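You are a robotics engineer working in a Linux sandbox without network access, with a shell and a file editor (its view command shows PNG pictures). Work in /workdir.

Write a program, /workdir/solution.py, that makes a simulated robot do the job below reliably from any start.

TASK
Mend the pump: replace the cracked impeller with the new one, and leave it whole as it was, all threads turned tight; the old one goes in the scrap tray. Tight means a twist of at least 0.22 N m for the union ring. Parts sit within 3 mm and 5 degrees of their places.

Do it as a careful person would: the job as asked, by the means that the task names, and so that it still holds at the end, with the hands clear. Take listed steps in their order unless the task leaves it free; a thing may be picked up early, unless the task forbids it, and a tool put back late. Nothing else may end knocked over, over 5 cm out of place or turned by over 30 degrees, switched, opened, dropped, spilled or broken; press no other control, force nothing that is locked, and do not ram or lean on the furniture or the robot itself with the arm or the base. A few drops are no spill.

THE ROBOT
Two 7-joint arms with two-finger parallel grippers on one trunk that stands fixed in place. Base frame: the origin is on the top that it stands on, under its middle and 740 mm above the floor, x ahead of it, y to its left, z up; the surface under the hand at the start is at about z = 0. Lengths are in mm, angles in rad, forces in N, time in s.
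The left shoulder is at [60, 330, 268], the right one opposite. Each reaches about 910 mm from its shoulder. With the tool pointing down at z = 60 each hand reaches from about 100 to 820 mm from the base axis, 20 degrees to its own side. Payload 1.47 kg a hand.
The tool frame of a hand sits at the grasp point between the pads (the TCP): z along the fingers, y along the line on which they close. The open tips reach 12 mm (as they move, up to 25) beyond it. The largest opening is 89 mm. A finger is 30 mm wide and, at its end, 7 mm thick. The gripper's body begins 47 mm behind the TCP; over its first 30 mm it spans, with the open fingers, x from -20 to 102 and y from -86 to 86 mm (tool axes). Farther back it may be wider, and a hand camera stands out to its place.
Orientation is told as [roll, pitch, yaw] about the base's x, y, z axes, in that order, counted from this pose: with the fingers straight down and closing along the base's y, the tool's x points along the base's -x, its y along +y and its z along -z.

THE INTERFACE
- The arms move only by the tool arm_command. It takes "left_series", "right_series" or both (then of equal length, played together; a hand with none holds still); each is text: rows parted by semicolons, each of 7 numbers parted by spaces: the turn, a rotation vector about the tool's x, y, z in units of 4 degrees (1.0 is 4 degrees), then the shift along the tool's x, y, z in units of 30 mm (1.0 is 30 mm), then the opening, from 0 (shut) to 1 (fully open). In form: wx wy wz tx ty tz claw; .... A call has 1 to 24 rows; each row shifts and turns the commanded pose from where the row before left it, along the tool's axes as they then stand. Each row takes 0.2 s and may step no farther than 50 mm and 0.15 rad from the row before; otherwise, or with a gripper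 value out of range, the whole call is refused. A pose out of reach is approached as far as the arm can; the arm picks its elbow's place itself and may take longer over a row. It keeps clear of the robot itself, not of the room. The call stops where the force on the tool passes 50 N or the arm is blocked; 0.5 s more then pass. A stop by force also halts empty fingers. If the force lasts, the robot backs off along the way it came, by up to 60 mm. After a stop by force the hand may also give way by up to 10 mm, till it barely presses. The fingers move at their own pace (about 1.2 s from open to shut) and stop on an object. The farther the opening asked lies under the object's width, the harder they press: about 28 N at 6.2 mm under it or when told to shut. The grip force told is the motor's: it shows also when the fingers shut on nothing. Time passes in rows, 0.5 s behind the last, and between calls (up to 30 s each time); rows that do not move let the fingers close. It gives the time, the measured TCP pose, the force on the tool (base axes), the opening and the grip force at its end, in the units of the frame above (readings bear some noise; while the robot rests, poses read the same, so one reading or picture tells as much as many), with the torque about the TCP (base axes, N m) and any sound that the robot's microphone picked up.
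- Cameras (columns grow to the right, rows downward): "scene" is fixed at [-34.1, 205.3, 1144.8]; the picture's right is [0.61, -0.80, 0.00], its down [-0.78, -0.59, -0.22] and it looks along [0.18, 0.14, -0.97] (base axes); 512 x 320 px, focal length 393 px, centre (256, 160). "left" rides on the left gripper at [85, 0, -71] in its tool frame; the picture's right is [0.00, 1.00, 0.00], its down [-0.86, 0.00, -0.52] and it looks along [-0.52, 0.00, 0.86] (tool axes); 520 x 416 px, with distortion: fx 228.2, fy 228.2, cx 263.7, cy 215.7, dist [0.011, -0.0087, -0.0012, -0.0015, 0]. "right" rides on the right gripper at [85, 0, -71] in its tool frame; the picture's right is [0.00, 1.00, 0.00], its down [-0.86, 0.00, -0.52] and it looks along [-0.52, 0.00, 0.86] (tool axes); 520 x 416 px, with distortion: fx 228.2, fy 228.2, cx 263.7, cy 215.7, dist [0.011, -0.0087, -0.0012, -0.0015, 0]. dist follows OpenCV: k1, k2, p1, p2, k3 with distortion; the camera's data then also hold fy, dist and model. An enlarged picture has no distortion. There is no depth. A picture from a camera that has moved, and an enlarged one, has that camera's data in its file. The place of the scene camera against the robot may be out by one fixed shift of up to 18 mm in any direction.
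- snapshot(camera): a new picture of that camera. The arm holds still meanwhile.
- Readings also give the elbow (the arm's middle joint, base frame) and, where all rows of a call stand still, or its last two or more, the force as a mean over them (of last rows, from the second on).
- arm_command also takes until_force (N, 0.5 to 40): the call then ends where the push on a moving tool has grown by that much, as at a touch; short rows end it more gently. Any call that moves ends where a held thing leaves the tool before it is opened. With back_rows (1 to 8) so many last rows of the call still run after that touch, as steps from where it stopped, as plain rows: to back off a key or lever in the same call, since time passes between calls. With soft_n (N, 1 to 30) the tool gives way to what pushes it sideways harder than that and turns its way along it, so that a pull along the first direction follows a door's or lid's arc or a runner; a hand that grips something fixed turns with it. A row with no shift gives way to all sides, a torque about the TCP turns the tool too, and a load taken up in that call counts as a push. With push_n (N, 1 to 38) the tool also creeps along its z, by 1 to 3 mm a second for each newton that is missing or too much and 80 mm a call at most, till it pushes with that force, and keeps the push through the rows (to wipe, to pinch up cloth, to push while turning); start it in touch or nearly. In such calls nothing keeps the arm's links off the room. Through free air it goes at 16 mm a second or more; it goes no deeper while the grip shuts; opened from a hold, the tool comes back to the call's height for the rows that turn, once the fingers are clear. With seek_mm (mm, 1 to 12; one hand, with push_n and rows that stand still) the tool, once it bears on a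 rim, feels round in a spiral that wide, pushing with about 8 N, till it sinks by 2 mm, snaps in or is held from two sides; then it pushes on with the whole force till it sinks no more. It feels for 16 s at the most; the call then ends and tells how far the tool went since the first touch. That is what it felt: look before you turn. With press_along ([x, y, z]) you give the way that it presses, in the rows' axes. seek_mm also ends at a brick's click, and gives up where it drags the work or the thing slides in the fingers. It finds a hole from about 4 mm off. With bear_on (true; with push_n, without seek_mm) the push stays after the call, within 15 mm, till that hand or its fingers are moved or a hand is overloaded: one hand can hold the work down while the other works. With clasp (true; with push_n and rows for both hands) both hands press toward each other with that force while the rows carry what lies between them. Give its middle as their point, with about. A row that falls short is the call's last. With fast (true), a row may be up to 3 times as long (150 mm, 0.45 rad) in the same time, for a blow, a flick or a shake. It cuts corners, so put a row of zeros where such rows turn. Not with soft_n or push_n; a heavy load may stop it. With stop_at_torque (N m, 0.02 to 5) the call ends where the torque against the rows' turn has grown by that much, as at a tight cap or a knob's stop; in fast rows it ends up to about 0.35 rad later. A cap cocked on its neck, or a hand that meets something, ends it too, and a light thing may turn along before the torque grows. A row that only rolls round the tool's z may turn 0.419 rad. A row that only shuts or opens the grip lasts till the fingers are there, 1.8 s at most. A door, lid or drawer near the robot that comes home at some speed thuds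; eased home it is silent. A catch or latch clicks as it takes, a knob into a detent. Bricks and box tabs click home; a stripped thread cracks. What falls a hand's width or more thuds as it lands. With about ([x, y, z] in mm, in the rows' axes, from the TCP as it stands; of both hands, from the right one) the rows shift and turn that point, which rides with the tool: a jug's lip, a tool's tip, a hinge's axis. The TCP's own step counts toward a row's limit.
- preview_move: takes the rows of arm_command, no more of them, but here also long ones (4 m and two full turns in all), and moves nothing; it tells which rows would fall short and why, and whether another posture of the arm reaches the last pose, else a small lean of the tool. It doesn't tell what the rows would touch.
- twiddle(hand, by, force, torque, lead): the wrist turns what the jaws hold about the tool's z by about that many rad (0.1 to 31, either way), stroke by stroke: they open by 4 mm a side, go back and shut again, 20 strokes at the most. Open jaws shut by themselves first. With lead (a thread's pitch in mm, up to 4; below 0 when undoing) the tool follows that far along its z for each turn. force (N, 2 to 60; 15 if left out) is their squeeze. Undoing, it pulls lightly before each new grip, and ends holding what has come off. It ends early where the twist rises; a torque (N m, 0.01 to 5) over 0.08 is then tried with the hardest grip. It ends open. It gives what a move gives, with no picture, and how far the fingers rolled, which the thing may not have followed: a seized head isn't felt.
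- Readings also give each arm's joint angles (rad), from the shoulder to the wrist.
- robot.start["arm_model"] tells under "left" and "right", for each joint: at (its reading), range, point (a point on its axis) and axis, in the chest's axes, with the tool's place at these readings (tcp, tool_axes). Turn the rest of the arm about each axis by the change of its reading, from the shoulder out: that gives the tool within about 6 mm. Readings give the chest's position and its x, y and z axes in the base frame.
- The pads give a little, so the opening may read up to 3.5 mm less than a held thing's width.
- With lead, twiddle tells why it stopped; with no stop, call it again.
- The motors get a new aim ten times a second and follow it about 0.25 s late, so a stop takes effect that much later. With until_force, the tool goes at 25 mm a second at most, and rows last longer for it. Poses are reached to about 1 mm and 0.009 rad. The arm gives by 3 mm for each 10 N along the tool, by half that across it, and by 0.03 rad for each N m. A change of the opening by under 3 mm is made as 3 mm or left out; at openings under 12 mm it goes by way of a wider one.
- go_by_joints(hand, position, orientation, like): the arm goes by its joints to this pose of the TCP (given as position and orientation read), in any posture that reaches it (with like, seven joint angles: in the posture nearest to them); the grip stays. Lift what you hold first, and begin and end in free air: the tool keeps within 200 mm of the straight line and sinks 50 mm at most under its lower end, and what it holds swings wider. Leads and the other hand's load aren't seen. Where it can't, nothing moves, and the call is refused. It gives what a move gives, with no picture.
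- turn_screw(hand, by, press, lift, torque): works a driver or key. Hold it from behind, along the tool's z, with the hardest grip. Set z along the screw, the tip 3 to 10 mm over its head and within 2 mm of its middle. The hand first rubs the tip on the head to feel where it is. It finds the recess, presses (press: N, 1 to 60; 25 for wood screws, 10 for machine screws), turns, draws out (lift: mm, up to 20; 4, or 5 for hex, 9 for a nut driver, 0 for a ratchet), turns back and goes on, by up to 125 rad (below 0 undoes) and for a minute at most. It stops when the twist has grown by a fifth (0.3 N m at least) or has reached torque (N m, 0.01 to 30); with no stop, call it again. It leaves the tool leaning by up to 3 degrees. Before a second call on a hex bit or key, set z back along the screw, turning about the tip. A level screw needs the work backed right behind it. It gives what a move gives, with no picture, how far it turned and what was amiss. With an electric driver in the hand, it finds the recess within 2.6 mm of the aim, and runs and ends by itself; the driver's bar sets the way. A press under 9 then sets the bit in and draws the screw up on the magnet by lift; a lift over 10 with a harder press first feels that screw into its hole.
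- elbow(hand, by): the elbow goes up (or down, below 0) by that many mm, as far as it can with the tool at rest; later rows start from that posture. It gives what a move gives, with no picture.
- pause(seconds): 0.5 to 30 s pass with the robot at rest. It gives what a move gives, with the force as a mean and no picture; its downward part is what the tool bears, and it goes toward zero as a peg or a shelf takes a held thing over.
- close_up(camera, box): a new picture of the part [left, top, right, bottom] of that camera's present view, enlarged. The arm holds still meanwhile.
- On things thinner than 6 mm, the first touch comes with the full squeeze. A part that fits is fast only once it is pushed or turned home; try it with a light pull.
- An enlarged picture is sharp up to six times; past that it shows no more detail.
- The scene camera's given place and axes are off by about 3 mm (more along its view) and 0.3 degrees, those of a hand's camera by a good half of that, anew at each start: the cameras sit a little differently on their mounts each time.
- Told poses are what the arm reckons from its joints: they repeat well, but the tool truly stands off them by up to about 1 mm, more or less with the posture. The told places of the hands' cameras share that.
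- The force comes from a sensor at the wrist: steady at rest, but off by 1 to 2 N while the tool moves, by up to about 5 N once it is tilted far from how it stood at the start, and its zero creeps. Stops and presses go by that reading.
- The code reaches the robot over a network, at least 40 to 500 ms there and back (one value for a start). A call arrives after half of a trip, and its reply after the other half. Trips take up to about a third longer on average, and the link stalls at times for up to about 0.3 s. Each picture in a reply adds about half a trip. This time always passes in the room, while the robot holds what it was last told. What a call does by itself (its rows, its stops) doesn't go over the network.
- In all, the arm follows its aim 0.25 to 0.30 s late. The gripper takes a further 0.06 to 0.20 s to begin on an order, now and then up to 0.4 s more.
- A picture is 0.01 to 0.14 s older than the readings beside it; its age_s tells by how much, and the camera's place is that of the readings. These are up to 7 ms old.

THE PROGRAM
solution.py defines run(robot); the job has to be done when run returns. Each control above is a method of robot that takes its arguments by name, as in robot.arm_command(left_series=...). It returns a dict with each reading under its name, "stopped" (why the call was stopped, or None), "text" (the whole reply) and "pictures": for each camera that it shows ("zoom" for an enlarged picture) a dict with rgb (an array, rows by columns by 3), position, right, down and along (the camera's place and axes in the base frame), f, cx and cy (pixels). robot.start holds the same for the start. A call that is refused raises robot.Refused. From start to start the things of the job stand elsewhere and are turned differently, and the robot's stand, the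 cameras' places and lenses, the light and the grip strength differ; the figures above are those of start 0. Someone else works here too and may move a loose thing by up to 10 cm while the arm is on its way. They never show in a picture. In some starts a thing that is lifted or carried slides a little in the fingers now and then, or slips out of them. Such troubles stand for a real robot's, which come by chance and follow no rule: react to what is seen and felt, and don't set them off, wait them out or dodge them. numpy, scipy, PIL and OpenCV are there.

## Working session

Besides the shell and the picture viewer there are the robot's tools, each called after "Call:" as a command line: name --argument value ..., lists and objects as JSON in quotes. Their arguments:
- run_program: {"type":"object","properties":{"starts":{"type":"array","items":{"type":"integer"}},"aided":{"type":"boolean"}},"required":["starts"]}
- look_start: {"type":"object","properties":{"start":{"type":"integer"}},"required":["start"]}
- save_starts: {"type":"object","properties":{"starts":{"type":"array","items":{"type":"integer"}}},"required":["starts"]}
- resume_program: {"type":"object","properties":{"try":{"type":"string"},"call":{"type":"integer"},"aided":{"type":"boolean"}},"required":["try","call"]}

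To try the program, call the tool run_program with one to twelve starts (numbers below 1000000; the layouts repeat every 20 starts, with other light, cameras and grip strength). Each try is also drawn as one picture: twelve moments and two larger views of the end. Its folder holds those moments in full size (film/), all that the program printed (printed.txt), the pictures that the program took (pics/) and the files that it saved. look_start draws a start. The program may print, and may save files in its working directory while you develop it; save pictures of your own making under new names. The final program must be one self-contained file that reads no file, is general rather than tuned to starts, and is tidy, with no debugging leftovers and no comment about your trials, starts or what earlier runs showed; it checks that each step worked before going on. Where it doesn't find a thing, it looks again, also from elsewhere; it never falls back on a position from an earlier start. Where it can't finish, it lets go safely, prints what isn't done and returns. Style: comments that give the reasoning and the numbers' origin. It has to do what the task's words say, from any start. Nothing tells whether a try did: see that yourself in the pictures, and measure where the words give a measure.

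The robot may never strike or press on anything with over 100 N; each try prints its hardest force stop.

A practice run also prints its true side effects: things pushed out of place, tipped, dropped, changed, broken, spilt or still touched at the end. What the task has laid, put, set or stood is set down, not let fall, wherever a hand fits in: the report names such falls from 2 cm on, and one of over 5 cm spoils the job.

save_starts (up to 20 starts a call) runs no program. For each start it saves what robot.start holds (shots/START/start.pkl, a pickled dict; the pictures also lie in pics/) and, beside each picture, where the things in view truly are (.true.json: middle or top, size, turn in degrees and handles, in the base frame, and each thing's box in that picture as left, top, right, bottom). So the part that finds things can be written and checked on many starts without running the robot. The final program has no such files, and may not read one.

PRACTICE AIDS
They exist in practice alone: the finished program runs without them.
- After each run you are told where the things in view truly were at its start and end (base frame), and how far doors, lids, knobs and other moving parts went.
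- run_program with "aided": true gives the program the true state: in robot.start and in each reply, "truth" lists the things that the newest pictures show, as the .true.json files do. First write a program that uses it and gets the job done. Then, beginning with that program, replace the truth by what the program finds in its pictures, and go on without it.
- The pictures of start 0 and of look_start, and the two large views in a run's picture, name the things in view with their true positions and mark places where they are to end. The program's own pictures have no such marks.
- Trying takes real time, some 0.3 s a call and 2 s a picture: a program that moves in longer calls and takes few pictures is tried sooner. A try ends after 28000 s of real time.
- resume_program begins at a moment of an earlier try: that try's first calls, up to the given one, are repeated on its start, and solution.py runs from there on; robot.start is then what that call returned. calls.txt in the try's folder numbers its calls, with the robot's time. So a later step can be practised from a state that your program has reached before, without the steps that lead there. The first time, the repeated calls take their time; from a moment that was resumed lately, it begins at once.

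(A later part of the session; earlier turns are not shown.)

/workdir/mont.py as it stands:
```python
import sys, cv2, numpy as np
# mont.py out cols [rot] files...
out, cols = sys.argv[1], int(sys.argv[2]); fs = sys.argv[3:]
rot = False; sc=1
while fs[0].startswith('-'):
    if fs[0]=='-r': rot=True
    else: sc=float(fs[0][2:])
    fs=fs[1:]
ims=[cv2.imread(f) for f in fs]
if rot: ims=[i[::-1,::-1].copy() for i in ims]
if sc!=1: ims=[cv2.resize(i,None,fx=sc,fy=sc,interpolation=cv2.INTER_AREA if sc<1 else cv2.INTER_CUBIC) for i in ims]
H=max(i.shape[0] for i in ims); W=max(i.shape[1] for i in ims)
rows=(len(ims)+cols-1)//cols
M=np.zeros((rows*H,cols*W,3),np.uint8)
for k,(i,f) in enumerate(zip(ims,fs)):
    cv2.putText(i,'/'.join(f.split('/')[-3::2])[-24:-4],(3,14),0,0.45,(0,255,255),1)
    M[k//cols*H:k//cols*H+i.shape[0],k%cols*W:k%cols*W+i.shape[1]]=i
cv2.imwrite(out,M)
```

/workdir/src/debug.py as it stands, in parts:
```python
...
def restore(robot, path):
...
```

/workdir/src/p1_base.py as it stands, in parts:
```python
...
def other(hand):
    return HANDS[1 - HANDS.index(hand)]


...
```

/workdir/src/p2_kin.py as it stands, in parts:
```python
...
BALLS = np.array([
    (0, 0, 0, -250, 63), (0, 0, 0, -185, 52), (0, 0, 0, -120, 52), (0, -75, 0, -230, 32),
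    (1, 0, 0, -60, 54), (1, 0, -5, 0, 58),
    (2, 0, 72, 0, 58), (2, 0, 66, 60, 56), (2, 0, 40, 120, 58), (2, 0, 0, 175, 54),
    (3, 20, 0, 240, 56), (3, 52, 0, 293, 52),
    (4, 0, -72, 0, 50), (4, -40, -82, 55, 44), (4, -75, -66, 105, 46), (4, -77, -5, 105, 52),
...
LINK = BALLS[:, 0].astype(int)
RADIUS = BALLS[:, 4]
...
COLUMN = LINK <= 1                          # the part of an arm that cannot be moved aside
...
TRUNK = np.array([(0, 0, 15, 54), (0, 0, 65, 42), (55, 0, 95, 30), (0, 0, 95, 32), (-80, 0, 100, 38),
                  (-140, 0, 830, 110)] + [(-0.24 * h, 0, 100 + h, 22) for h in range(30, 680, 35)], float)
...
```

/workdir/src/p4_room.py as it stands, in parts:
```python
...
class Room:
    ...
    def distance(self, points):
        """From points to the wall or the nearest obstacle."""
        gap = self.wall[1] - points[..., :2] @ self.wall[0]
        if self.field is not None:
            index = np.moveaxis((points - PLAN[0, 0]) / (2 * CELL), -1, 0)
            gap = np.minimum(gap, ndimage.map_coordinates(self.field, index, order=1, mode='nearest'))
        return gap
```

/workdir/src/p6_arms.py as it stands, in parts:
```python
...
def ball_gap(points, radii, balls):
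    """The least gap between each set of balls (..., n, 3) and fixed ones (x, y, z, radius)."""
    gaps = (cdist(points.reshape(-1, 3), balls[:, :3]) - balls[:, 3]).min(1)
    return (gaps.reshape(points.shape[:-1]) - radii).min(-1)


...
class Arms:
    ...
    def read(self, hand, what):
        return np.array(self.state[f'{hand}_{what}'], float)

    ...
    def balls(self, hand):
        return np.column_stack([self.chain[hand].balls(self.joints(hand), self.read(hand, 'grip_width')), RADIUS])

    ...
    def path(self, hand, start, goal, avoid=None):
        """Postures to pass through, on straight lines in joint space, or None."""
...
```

View /workdir/runs/040_start53/film.png

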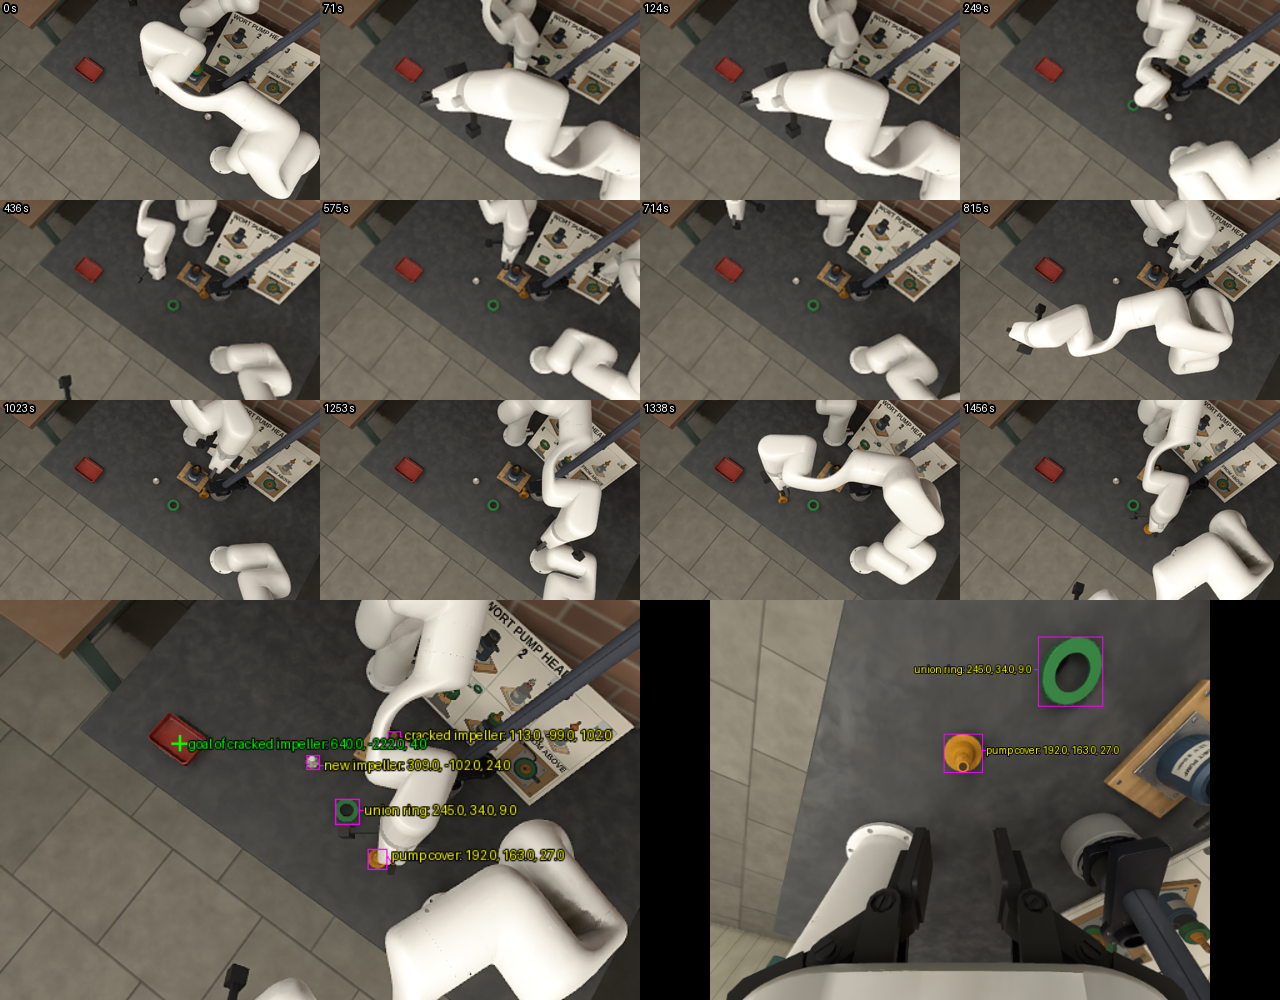

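```bash
cd /workdir && grep -v "hardest press of base, trunk or arm so far: 113 N', 'stops so far: [0-9]'\]" runs/040_start53/log.txt | awk '($1>=366 && $1<=373) || ($1>=670 && $1<=684)' | cut -c1-330; awk '($1>=368 && $1<=375)' runs/040_start53/trace.txt | cut -c1-250; cat > /tmp/c.py <<'E'
import sys; sys.path.insert(0,'/workdir')
from t_grip import *
m=restore(R,'runs/037_start53/cp_held_cov*'); a=m.arms; print(a.room.wall)
for q in ([-0.12,-1.23,0.29,2.46,-0.04,2.04,0.24],[-0.12,-1.21,0.25,2.46,0.06,2.04,-0.03],[-0.26,-1.34,0.16,2.44,0.07,2.10,0.23]):
    b=a.chain['right'].balls(np.array(q),89); w=a.room.wall[1]-b[:,:2]@a.room.wall[0]-RADIUS; d=a.room.distance(b)-RADIUS
    for i in np.argsort(w)[:2]: print('wall',round(w[i]),BALLS[i],b[i].round())
    i=d.argmin(); print('room',round(d[i]),BALLS[i],b[i].round())
import glob
for f in sorted(glob.glob('runs/0[23]7_start*/cp_held_uni*')):
    m=restore(R,f); w=m.arms.room.wall; s=int(f.split('start')[1].split('/')[0]); print(s,s%20,np.round(w[0],3),round(w[1]),'pump to wall',round(w[1]-m.pump@w[0]))
E
python /tmp/c.py
```

```text
367   653 locate cover [ 195. -120.   20.] [ 188.35 -100.15   14.2 ] [-0.75 -0.65 -0.09] low -9.99 ov 0.43 (array([  86.99, -111.7 ]), 111) k39l
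367   653 visit right [ 100 -250] slack 11.58 [-2.42 -1.79 -0.08  2.42 -0.13  2.51  2.2 ] 3
372   666    > go_by_joints ['the right forearm leant on something, up to 113 N', 'hardest press of base, trunk or arm so far: 113 N', 'stops so far: 1', 'stopped (right hand): the arm was blocked (upper arm on something outside); the commanded pose is now the measured one']
372   666 travel ended stopped (right hand): the arm was blocked (upper arm on something outside); the commanded pose is now the measured one [ 2.3   0.56  0.37  0.04  0.09 -0.47 -1.96]
372   666 ease right 1
373   667 visit right [ 100 -250] slack 10.55 [-2.51 -1.78 -0.1   2.42 -0.16  2.5   2.62] 3
373   667 make way left [ 1.29 -0.87  1.08  1.93  0.53  1.69  2.41] 111.64 259.49 2
674  1179 locate cover [ 225. -100.   20.] [ 139.54 -157.38   21.07] [ 0.53  0.8  -0.26] low -3.84 ov 0.36 (array([  72.91, -129.65]), 111) k108l
674  1179 visit right [ 100 -250] slack 11.58 [-2.42 -1.79 -0.08  2.42 -0.13  2.51  2.2 ] 2
678  1191    > go_by_joints ['the right forearm leant on something, up to 165 N', 'hardest press of base, trunk or arm so far: 164 N', 'stops so far: 2', 'stopped (right hand): the arm was blocked (upper arm on something outside); the commanded pose is now the measured one']
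678  1191 travel ended stopped (right hand): the arm was blocked (upper arm on something outside); the commanded pose is now the measured one [ 2.31  0.58  0.33  0.04  0.19 -0.47 -2.23]
678  1191 ease right 1
679  1192    > arm_command ['hardest press of base, trunk or arm so far: 164 N', 'stops so far: 2']
679  1192 visit right [ 100 -250] slack 10.55 [-2.51 -1.78 -0.1   2.42 -0.16  2.5   2.62] 3
679  1192 make way left [ 1.39 -0.85  1.07  1.84  0.57  1.71  1.17] 114.92 288.34 2
680  1196    > go_by_joints ['hardest press of base, trunk or arm so far: 164 N', 'stops so far: 2']
681  1198    > go_by_joints ['hardest press of base, trunk or arm so far: 164 N', 'stops so far: 2']
682  1200    > go_by_joints ['hardest press of base, trunk or arm so far: 164 N', 'stops so far: 2']
683  1204    > go_by_joints ['the right forearm leant on something, up to 171 N', 'hardest press of base, trunk or arm so far: 171 N', 'stops so far: 3', 'stopped (right hand): the arm was blocked (forearm on something outside); the commanded pose is now the measured one']
683  1204 travel ended stopped (right hand): the arm was blocked (forearm on something outside); the commanded pose is now the measured one [ 2.25  0.45  0.26  0.01  0.23 -0.4  -2.39]
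683  1204 ease right 1
684  1205    > arm_command ['hardest press of base, trunk or arm so far: 171 N', 'stops so far: 3']
684  1205 visit right [ 100 -250] slack 11.58 [-2.42 -1.79 -0.08  2.42 -0.13  2.51 -0.94] 3
368 655.8 go_ r n1 [0.0 0.0 0.0 | 0.0 0.0 0.0]  p 243.7 -295.9 117.6 o 22.1 34.8 86.6 F -0.3 0.4 0.6 T 0.01 -0.07 0.07 w 88.7 g 0 q -1.44 0.56 1.95 2.62 -0.59 1.58 2.78 
369 657.5 go_ r n1 [0.0 0.0 0.0 | 0.0 0.0 0.0]  p 183.5 -475.3 160.0 o 23.9 65.7 46.8 F -0.4 0.3 0.4 T 0.02 -0.07 0.08 w 88.7 g 0 q -1.63 0.00 1.46 2.55 -0.50 1.70 2.67 
370 659.1 go_ r n1 [0.0 0.0 0.0 | 0.0 0.0 0.0]  p 68.1 -528.6 283.8 o -39.2 65.5 -55.1 F 0.5 0.9 0.7 T -0.04 -0.07 0.16 w 88.7 g 0 q -1.92 -0.52 1.06 2.47 -0.44 1.84 2.59 
371 660.7 go_ r n1 [0.0 0.0 0.0 | 0.0 0.0 0.0]  p 15.7 -371.6 374.3 o -24.7 38.2 -90.1 F 0.9 0.5 0.6 T -0.08 0.06 0.13 w 88.7 g 0 q -2.16 -1.16 0.49 2.44 -0.28 2.18 2.40 
372 665.6 go_ r n1 [0.0 0.0 0.0 | 0.0 0.0 0.0]  p 142.3 -321.6 346.5 o 19.7 -3.0 162.3 F -0.4 0.1 0.1 T 0.00 -0.06 0.04 w 88.7 g 0 q -0.12 -1.23 0.29 2.46 -0.04 2.04 0.24 STOP
373 667.1 arm r n2 [0.0 0.0 0.0 | 19.0 -5.4 -3.0] {'until_force': 6} p 162.3 -321.5 346.1 o 19.7 -3.0 162.2 F -0.4 0.2 0.2 T 0.00 -0.06 0.04 w 88.7 g 0 q -0.14 -1.17 0.30 2.45 -0.04 1.99 0.25 
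374 670.6 go_ l n1 [0.0 0.0 0.0 | 0.0 0.0 0.0]  p -301.7 202.2 329.4 o 8.4 8.2 -169.7 F -0.4 -0.5 -0.2 T 0.07 -0.03 -0.01 w 88.7 g 0 q 1.27 -0.88 1.07 1.93 0.55 1.70 2.39 
375 672.1 go_ r n1 [0.0 0.0 0.0 | 0.0 0.0 0.0]  p 140.5 -383.0 360.6 o 23.3 11.7 103.6 F -0.5 0.6 -0.1 T -0.07 -0.06 0.08 w 88.7 g 0 q -0.66 -1.17 0.33 2.43 -0.13 2.02 0.78 
(array([-0.71, -0.71]), np.float64(413.6574669941302))
wall -26 [  4.   0. -72.   0.  50.] [-197. -353.  433.]
wall 12 [  4. -40. -82.  55.  44.] [-158. -349.  489.]
room -32 [   0.  -75.    0. -230.   32.] [ -15. -330.   38.]
wall -26 [  4.   0. -72.   0.  50.] [-195. -356.  436.]
wall 10 [  4. -40. -82.  55.  44.] [-155. -355.  491.]
room -32 [   0.  -75.    0. -230.   32.] [ -15. -330.   38.]
wall -17 [  4.   0. -72.   0.  50.] [-218. -321.  397.]
wall 5 [  4. -40. -82.  55.  44.] [-188. -328.  458.]
room -40 [  2.   0.  40. 120.  58.] [ -43. -261.  295.]
11 11 [ 1.   -0.02] 716 pump to wall 428
11 11 [ 1.   -0.02] 716 pump to wall 428
12 12 [-1.    0.02] 262 pump to wall 418
12 12 [-1.    0.02] 262 pump to wall 418
14 14 [1. 0.] 720 pump to wall 430
14 14 [1. 0.] 720 pump to wall 430
18 18 [1. 0.] 775 pump to wall 435
18 18 [1. 0.] 775 pump to wall 435
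20 0 [1. 0.] 765 pump to wall 425
20 0 [1. 0.] 765 pump to wall 425
21 1 [-0.71 -0.71] 417 pump to wall 427
21 1 [-0.71 -0.71] 417 pump to wall 427
22 2 [-1.  0.] 305 pump to wall 415
22 2 [-1.  0.] 305 pump to wall 415
23 3 [1. 0.] 805 pump to wall 465
23 3 [1. 0.] 805 pump to wall 465
24 4 [-1.  0.] 165 pump to wall 425
24 4 [-1.  0.] 165 pump to wall 425
26 6 [-0.71 -0.71] 414 pump to wall 423
26 6 [-0.71 -0.71] 414 pump to wall 423
28 8 [-1.  0.] 310 pump to wall 320
28 8 [-1.  0.] 310 pump to wall 320
35 15 [-0.69 -0.72] 476 pump to wall 433
35 15 [-0.69 -0.72] 476 pump to wall 433
40 0 [ 1.   -0.02] 761 pump to wall 424
40 0 [ 1.   -0.02] 761 pump to wall 424
41 1 [-0.71 -0.71] 424 pump to wall 435
41 1 [-0.71 -0.71] 424 pump to wall 435
41 1 [-0.71 -0.71] 424 pump to wall 435
42 2 [-1.    0.02] 293 pump to wall 400
42 2 [-1.    0.02] 293 pump to wall 400
42 2 [-1.    0.02] 293 pump to wall 400
43 3 [1. 0.] 770 pump to wall 430
43 3 [1. 0.] 770 pump to wall 430
43 3 [1. 0.] 770 pump to wall 430
44 4 [-1.  0.] 170 pump to wall 430
45 5 [1.   0.02] 780 pump to wall 438
45 5 [1.   0.02] 780 pump to wall 438
46 6 [-0.71 -0.71] 421 pump to wall 431
47 7 [ 1.   -0.02] 718 pump to wall 429
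47 7 [ 1.   -0.02] 718 pump to wall 429
47 7 [ 1.   -0.02] 718 pump to wall 429
47 7 [ 1.   -0.02] 718 pump to wall 429
48 8 [-1.  0.] 315 pump to wall 325
52 12 [-1.    0.02] 241 pump to wall 398
52 12 [-1.    0.02] 241 pump to wall 398
53 13 [-0.71 -0.71] 414 pump to wall 424
55 15 [-0.71 -0.71] 467 pump to wall 427
55 15 [-0.71 -0.71] 467 pump to wall 427
```

```bash
cd /workdir && cat > /tmp/d.py <<'E'
import sys,re; sys.path.insert(0,'/workdir')
from t_grip import *
m=restore(R,'runs/037_start53/cp_held_cov*'); a=m.arms; print(a.chain['right'].range.T, a.chain['left'].range.T)
good=[]; bad=[]
for f in sorted(glob.glob('runs/0[1-4]*/trace.txt')):
    tr={}; last={}
    for l in open(f):
        w=l.split()
        if ' q ' not in l: continue
        q=np.array(l.split(' q ')[1].split()[:7],float); h={'l':'left','r':'right'}[w[3]]
        if w[2]=='go_': tr[int(w[0])]=(h,q,last.get(other(h)),last.get(h),float(l.split(' w ')[1].split()[0]))
        last[h]=q
    try: L=open(f.replace('trace','log')).read().split('\n')
    except: continue
    for l in L:
        if 'travel ended' in l:
            n=int(l.split()[0]); d=np.array(l[l.rindex('[')+1:-1].split(),float)
            if n in tr: h,q,o,p,w=tr.pop(n); bad.append((f,n,h,q-d,d,o,w,'stopped' in l))
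    good+=[(h,q,o,w) for h,q,o,p,w in tr.values()]
def own(h,q,o,w):
    b=a.chain[h].balls(q,w); G=cdist(b,b)-RADIUS[:,None]-RADIUS
    out=[G[LINK>=6][:,LINK<=2].min(), G[(LINK==4)|(LINK==5)][:,LINK<=1].min(), G[LINK==5][:,LINK==2].min(), G[LINK==7][:,LINK==5].min(), G[LINK>=6][:,(LINK==3)|(LINK==4)].min(), ball_gap(b[~COLUMN],RADIUS[~COLUMN],TRUNK)]
    out.append(999 if o is None else ball_gap(b,RADIUS,np.column_stack([a.chain[other(h)].balls(o,89),RADIUS])))
    return np.array(out)
Q=np.array([q for h,q,o,w in good]); print(len(Q)); 
for p in (0,0.2,1,99,99.8,100): print(p,np.percentile(Q,p,axis=0))
O=np.array([own(*g) for g in good]); print('hand-shoulder, forearm-col, fore-upper, hand-fore, hand-elbow, trunk, other')
for p in (0,0.2,1,5): print(p,np.percentile(O,p,axis=0).round())
for f,n,h,q,d,o,w,s in bad: print(f[5:16],n,h,q,'|d|',abs(d).max().round(2),own(h,q,o,w).round(),s)
E
python /tmp/d.py
```

```text
[[-3.05 -2.02 -3.05 -0.05 -3.05 -1.66 -3.05]
 [ 3.05  2.06  3.05  3.16  3.05  3.11  3.05]] [[-3.05 -2.02 -3.05 -0.05 -3.05 -1.66 -3.05]
 [ 3.05  2.06  3.05  3.16  3.05  3.11  3.05]]
3325
0 [-2.88 -1.85 -2.66  0.72 -1.81 -0.42 -2.97]
0.2 [-2.6  -1.73 -2.18  0.76 -1.26  0.13 -2.89]
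1 [-1.84 -1.64 -1.61  1.06 -1.16  0.47 -2.82]
99 [2.52 1.24 2.67 3.   1.31 2.18 2.87]
99.8 [2.75 1.4  2.73 3.05 2.02 2.45 2.9 ]
100 [2.93 1.91 2.78 3.08 2.63 2.62 2.91]
hand-shoulder, forearm-col, fore-upper, hand-fore, hand-elbow, trunk, other
0 [11. 21. 44. 42. 42.  5. 14.]
0.2 [20. 70. 56. 73. 73. 12. 29.]
1 [25. 82. 68. 82. 91. 31. 36.]
5 [ 54. 118.  81.  82.  91.  60.  60.]
015_start12 112 right [ 0.56 -0.27 -0.37  2.37 -0.12  1.03  2.11] |d| 0.18 [255. 197. 156.  82.  91. 196. 482.] True
024_start12 289 left [ 2.15 -1.58 -0.4   2.43 -0.52  2.23  2.61] |d| 0.26 [ 85. 197. 149.  79.  91. 292. 999.] False
024_start12 307 left [ 2.27 -1.77 -0.29  2.7  -0.22  1.92  1.82] |d| 0.14 [ 18. 149. 116.  82.  91. 202. 999.] False
024_start12 312 left [ 2.1  -1.69 -0.65  2.84 -0.69  1.94  1.12] |d| 0.11 [ 67. 117.  99.  82.  91. 200. 999.] False
024_start12 315 left [ 1.93 -1.48 -0.75  2.76 -0.76  1.75  2.71] |d| 0.12 [ 91. 135. 109.  82.  91. 213. 999.] False
025_start12 283 left [ 2.15 -1.57 -0.4   2.43 -0.51  2.22  2.61] |d| 0.25 [ 46. 197. 149.  80.  91. 292. 999.] False
026_start10 224 left [ 0.27 -1.59 -0.54  2.29 -0.74  2.28 -1.57] |d| 0.31 [119. 197. 165.  82.  91. 193. 415.] False
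026_start10 225 left [ 0.34 -1.62 -0.52  2.28 -0.76  2.34 -1.78] |d| 0.3 [116. 197. 166.  82.  91. 193. 416.] False
026_start10 226 left [ 0.21 -1.55 -0.55  2.3  -0.74  2.24 -1.36] |d| 0.21 [128. 197. 164.  82.  91. 193. 414.] False
026_start10 227 left [ 0.15 -1.51 -0.57  2.31 -0.72  2.19 -2.2 ] |d| 0.15 [118. 197. 162.  82.  91. 193. 413.] False
026_start11 487 right [ 0.37 -1.58 -0.43  2.4  -0.58  2.24  1.57] |d| 0.28 [103. 197. 152.  82.  91. 193. 355.] False
026_start11 488 right [ 0.44 -1.6  -0.43  2.39 -0.57  2.27  1.36] |d| 0.42 [109. 197. 154.  82.  91. 194. 358.] False
026_start11 489 right [ 0.49 -1.63 -0.42  2.39 -0.57  2.3   2.2 ] |d| 0.46 [ 77. 197. 154.  82.  91. 195. 361.] False
026_start11 490 right [ 0.55 -1.65 -0.41  2.37 -0.58  2.33  1.99] |d| 0.5 [ 92. 197. 156.  82.  91. 196. 364.] False
026_start11 491 right [ 0.19 -1.49 -0.45  2.42 -0.55  2.14  1.15] |d| 0.18 [110. 197. 150.  82.  91. 193. 347.] False
026_start15 161 right [ 2.24 -1.52 -0.8   2.71 -0.83  1.8   1.4 ] |d| 0.1 [121. 145. 115.  82.  91. 157. 281.] False
027_start14 150 left [-0.67 -1.65 -0.96  3.05 -1.05  1.62 -1.93] |d| 0.15 [ 46.  70.  72.  82.  91. 139. 374.] False
027_start22 150 left [ 1.89 -1.63  0.2   1.53 -0.47  2.63  2.31] |d| 2.04 [138. 197. 230.  52.  49. 274. 470.] False
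027_start22 153 left [ 1.78 -1.25  0.63  1.87 -0.13  2.49  2.31] |d| 0.21 [ 85. 198. 205.  67.  77. 266. 471.] False
027_start26 181 left [ 1.78 -0.86 -1.09  1.57 -0.25  1.35  2.41] |d| 0.19 [341. 197. 227.  82.  91. 266. 248.] False
027_start26 209 left [ 1.49 -0.83 -1.    1.4  -0.16  1.72  2.34] |d| 0.22 [338. 197. 237.  82.  91. 246. 115.] False
027_start26 234 right [ 2.36 -0.01 -1.01  2.12 -0.02  1.02  0.85] |d| 0.94 [285. 197. 182.  82.  91. 143. 110.] False
027_start26 235 right [ 2.2  -0.01 -0.85  2.12 -0.02  1.03  0.58] |d| 0.79 [285. 197. 182.  82.  91. 146. 115.] False
027_start26 236 right [ 2.2  -0.02 -0.85  2.12 -0.02  1.03  1.64] |d| 0.83 [285. 197. 182.  82.  91. 133. 123.] False
027_start26 237 right [ 2.04 -0.01 -0.68  2.12 -0.02  1.03  1.37] |d| 0.68 [285. 197. 182.  82.  91. 132. 113.] False
027_start26 338 right [ 2.42 -1.25 -1.02  2.47 -0.95  1.63  2.48] |d| 0.12 [175. 196. 144.  82.  91. 163. 315.] False
027_start35 161 right [ 2.29 -1.57 -0.82  2.69 -0.86  1.86  1.42] |d| 0.1 [125. 150. 118.  82.  91. 160. 293.] False
027_start35 242 right [ 2.42 -1.31 -1.04  2.73 -0.92  1.51 -1.5 ] |d| 0.11 [132. 141. 113.  82.  91.  57. 248.] False
037_start44 396 left [ 0.74  2.02 -2.62  2.84  0.63  2.27  0.94] |d| 0.5 [  9.  92.  99.  82.  91. 175. 328.] False
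037_start44 399 left [ 0.74  2.01 -2.62  2.83  0.64  2.28 -2.2 ] |d| 0.58 [ 13.  94. 100.  82.  91. 176. 327.] False
037_start44 401 left [ 0.21  1.56 -2.54  2.4   0.73  1.77 -1.7 ] |d| 0.29 [162. 199. 152.  82.  91. 193. 380.] False
037_start55 215 right [ 2.24 -1.51 -0.8   2.71 -0.83  1.8   1.39] |d| 0.1 [121. 145. 115.  82.  91. 157. 317.] False
040_start53 160 left [ 2.4  -1.12 -0.72  2.24 -0.01  0.99  0.22] |d| 0.52 [271. 197. 170.  82.  91. 125. 269.] False
040_start53 284 left [ 1.45 -1.32  0.39  2.23  0.01  1.59  1.41] |d| 0.44 [185. 198. 171.  82.  91. 127. 127.] False
040_start53 372 right [-2.42 -1.79 -0.08  2.42 -0.13  2.51  2.2 ] |d| 2.3 [ 19. 197. 150.  69.  77. 168. 227.] True
040_start53 523 left [-0.07 -1.62  0.64  1.82  1.32  2.48 -0.94] |d| 0.22 [245. 198. 209.  74.  91.   6. 208.] False
040_start53 525 left [ 0.18 -1.66  0.71  1.8   1.28  2.34 -1.32] |d| 0.25 [256. 198. 211.  82.  91. 111. 283.] False
040_start53 527 left [ 0.34 -1.48  0.75  2.    1.05  2.25 -1.36] |d| 0.15 [207. 198. 191.  82.  91.  31. 242.] False
040_start53 678 right [-2.43 -1.79 -0.08  2.42 -0.13  2.51  2.2 ] |d| 2.31 [ 19. 197. 150.  69.  77. 170. 204.] True
040_start53 683 right [-2.51 -1.79 -0.1   2.43 -0.16  2.5   2.62] |d| 2.39 [ 17. 197. 149.  46.  52. 187. 349.] True
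```

```bash
cd /workdir && grep -v "hardest press\|visit\|make way" runs/040_start53/log.txt | awk '$1>425' | cut -c1-220 | grep -v "ov 0.[0-4]"; python mont.py /tmp/m.jpg 4 runs/040_start53/k{01,02,03,04,07,08,11,14}l.jpg
```

```text
430   770 locate cover [ 80.16 -47.64  19.35] [87.5  18.27 25.54] [-0.28 -0.9  -0.33] low 0.55 ov 0.73 (array([-1.09, -0.07]), 111) k48l
430   770 rake cover 7 -14.46 left [119.5  -38.63] [-0.73 -0.42 -0.54] [-41.5   71.88   0.  ]
456   824 locate cover [90. 10. 20.] [81.77  5.45 13.1 ] [ 0.16 -0.07  0.98] low 9.87 ov 0.67 (array([5.19, 9.47]), 111) k50l
459   828 locate cover [ 135. -180.   20.] [170.32 -89.56 108.21] [-0.58 -0.82  0.02] low 84.81 ov 0.58 (array([  73.74, -105.6 ]), 111) k53l
493   884 locate cover [132.65 -52.14  30.  ] [89.51 17.08 27.72] [-0.3  -0.88 -0.37] low 2.25 ov 0.84 (array([ 0.51, -0.72]), 111) k62l
496   888 locate cover [81.51 -6.72 17.77] [ 90.07 -49.59  43.35] [-0.66  0.72 -0.23] low 18.53 ov 0.52 (array([ -8.76, -24.27]), 111) k66l
505   898 locate cover [ 81.62 -16.91  49.03] [ 90.95 -49.92  36.54] [-0.69  0.73 -0.03] low 12.81 ov 0.53 (array([ -8.57, -24.28]), 111) k69l
523   938 travel ended None [ 0.19  0.17  0.17  0.02 -0.14 -0.22  0.08]
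523   938 ease left 7
525   941 travel ended None [ 0.2   0.21  0.2   0.02 -0.18 -0.25  0.09]
525   941 ease left 3
527   945 travel ended None [ 0.14  0.13  0.07  0.02 -0.08 -0.15  0.09]
527   945 ease left 5
546   968 locate cover [ 77.36 -48.17  20.85] [87.19 18.32 25.6 ] [-0.28 -0.9  -0.33] low 0.61 ov 0.72 (array([-1.39,  0.03]), 111) k75l
546   968 rake cover 8 -14.46 left [119.2  -38.54] [-0.6  -0.6  -0.54] [-41.5   71.88   0.  ]
575  1028 locate cover [85.  5. 20.] [86.1   2.36 15.62] [-0.33  0.35  0.88] low 6.92 ov 0.65 (array([-3.83, 17.88]), 111) k77l
615  1087 locate cover [132.65 -52.14  30.  ] [89.37 16.92 28.69] [-0.29 -0.88 -0.37] low 3.13 ov 0.84 (array([ 0.66, -0.95]), 111) k91l
620  1094 locate cover [81.66 -6.95 18.7 ] [81.55  3.63 14.46] [0.18 0.13 0.98] low 10.48 ov 0.66 (array([ 5.35, 13.21]), 111) k95l
637  1120 locate cover [  93.71 -144.24   30.  ] [ 41.38 -80.75  14.66] [ 0.5  -0.85 -0.18] low -10.00 ov 0.51 (array([-26.23, -97.66]), 111) k99l
662  1159 locate cover [ 90. -10.  20.] [86.16  1.35 15.25] [-0.33  0.38  0.87] low 6.24 ov 0.64 (array([-3.64, 17.62]), 111) k105l
678  1191 travel ended stopped (right hand): the arm was blocked (upper arm on something outside); the commanded pose is now the measured one [ 2.31  0.58  0.33  0.04  0.19 -0.47 -2.23]
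678  1191 ease right 1
683  1204 travel ended stopped (right hand): the arm was blocked (forearm on something outside); the commanded pose is now the measured one [ 2.25  0.45  0.26  0.01  0.23 -0.4  -2.39]
683  1204 ease right 1
704  1233 locate cover [100.   5.  20.] [86.34  2.27 15.04] [-0.35  0.4   0.85] low 5.49 ov 0.64 (array([-4.07, 19.08]), 111) k112l
727  1267 locate cover [80. 20. 20.] [88.22 18.16 27.97] [-0.3  -0.87 -0.4 ] low 1.10 ov 0.88 (array([-0.85,  0.71]), 111) k118l
727  1267 stand up cover 1 -1.71 left [85.4  30.81 42.16] z [-0.39 -0.88 -0.28] w 47 tilt, left, lean [113.29 110.29  78.  ] 41.69
737  1295 approach [0.7  0.99 1.14] [-0.6 -0.2 -0.4]
738  1297 caught 38.30
747  1309 ground [380.   5.] 0 0 305 true (array([-18.47,   0.24,  19.57]), 114)
750  1317 set down cover [ 0.1  -0.7   5.54] [-0.7 -0.1  0.4]
778  1362 locate cover [390. -20.  20.] [388.2   -6.74  28.23] [ 0.15 -0.9  -0.41] low 0.70 ov 0.91 (array([0.34, 0.96]), 111) k121l
778  1362 stand up cover 180 1.46 right [395.85 -51.7   29.63] z [-0.04  0.26 -0.97] w 14.70 tilt, left, lean [114.1  15.1  84. ] 49.41
784  1382 approach [ 0.05 -0.   -0.33] [1.1 0.8 0.5]
785  1384 caught 14.80
796  1401 ground [190. 165.] 0 0 305 true (array([-16.3 ,  -0.68,  -7.37]), 13)
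799  1410 set down cover [-1.5   1.5  -1.51] [1.3 1.6 2.8]
809  1421 locate cover [180. 170.  20.] [176.72 174.94   2.66] [-0.02 -0.04  1.  ] low 1.83 ov 0.95 (array([-0.89,  1.85]), 0) k125l
815  1432 measure cover [175.46 173.17] 0.97 off (array([-1.54,  1.17]), 0) k126m
825  1444 ground [190. 165.] 177 180 305 true (array([1.66, 1.38, 0.71]), 1)
828  1452 set down cover [ 0.7 -0.2  0.7] [0.4 0.9 1.7]
```

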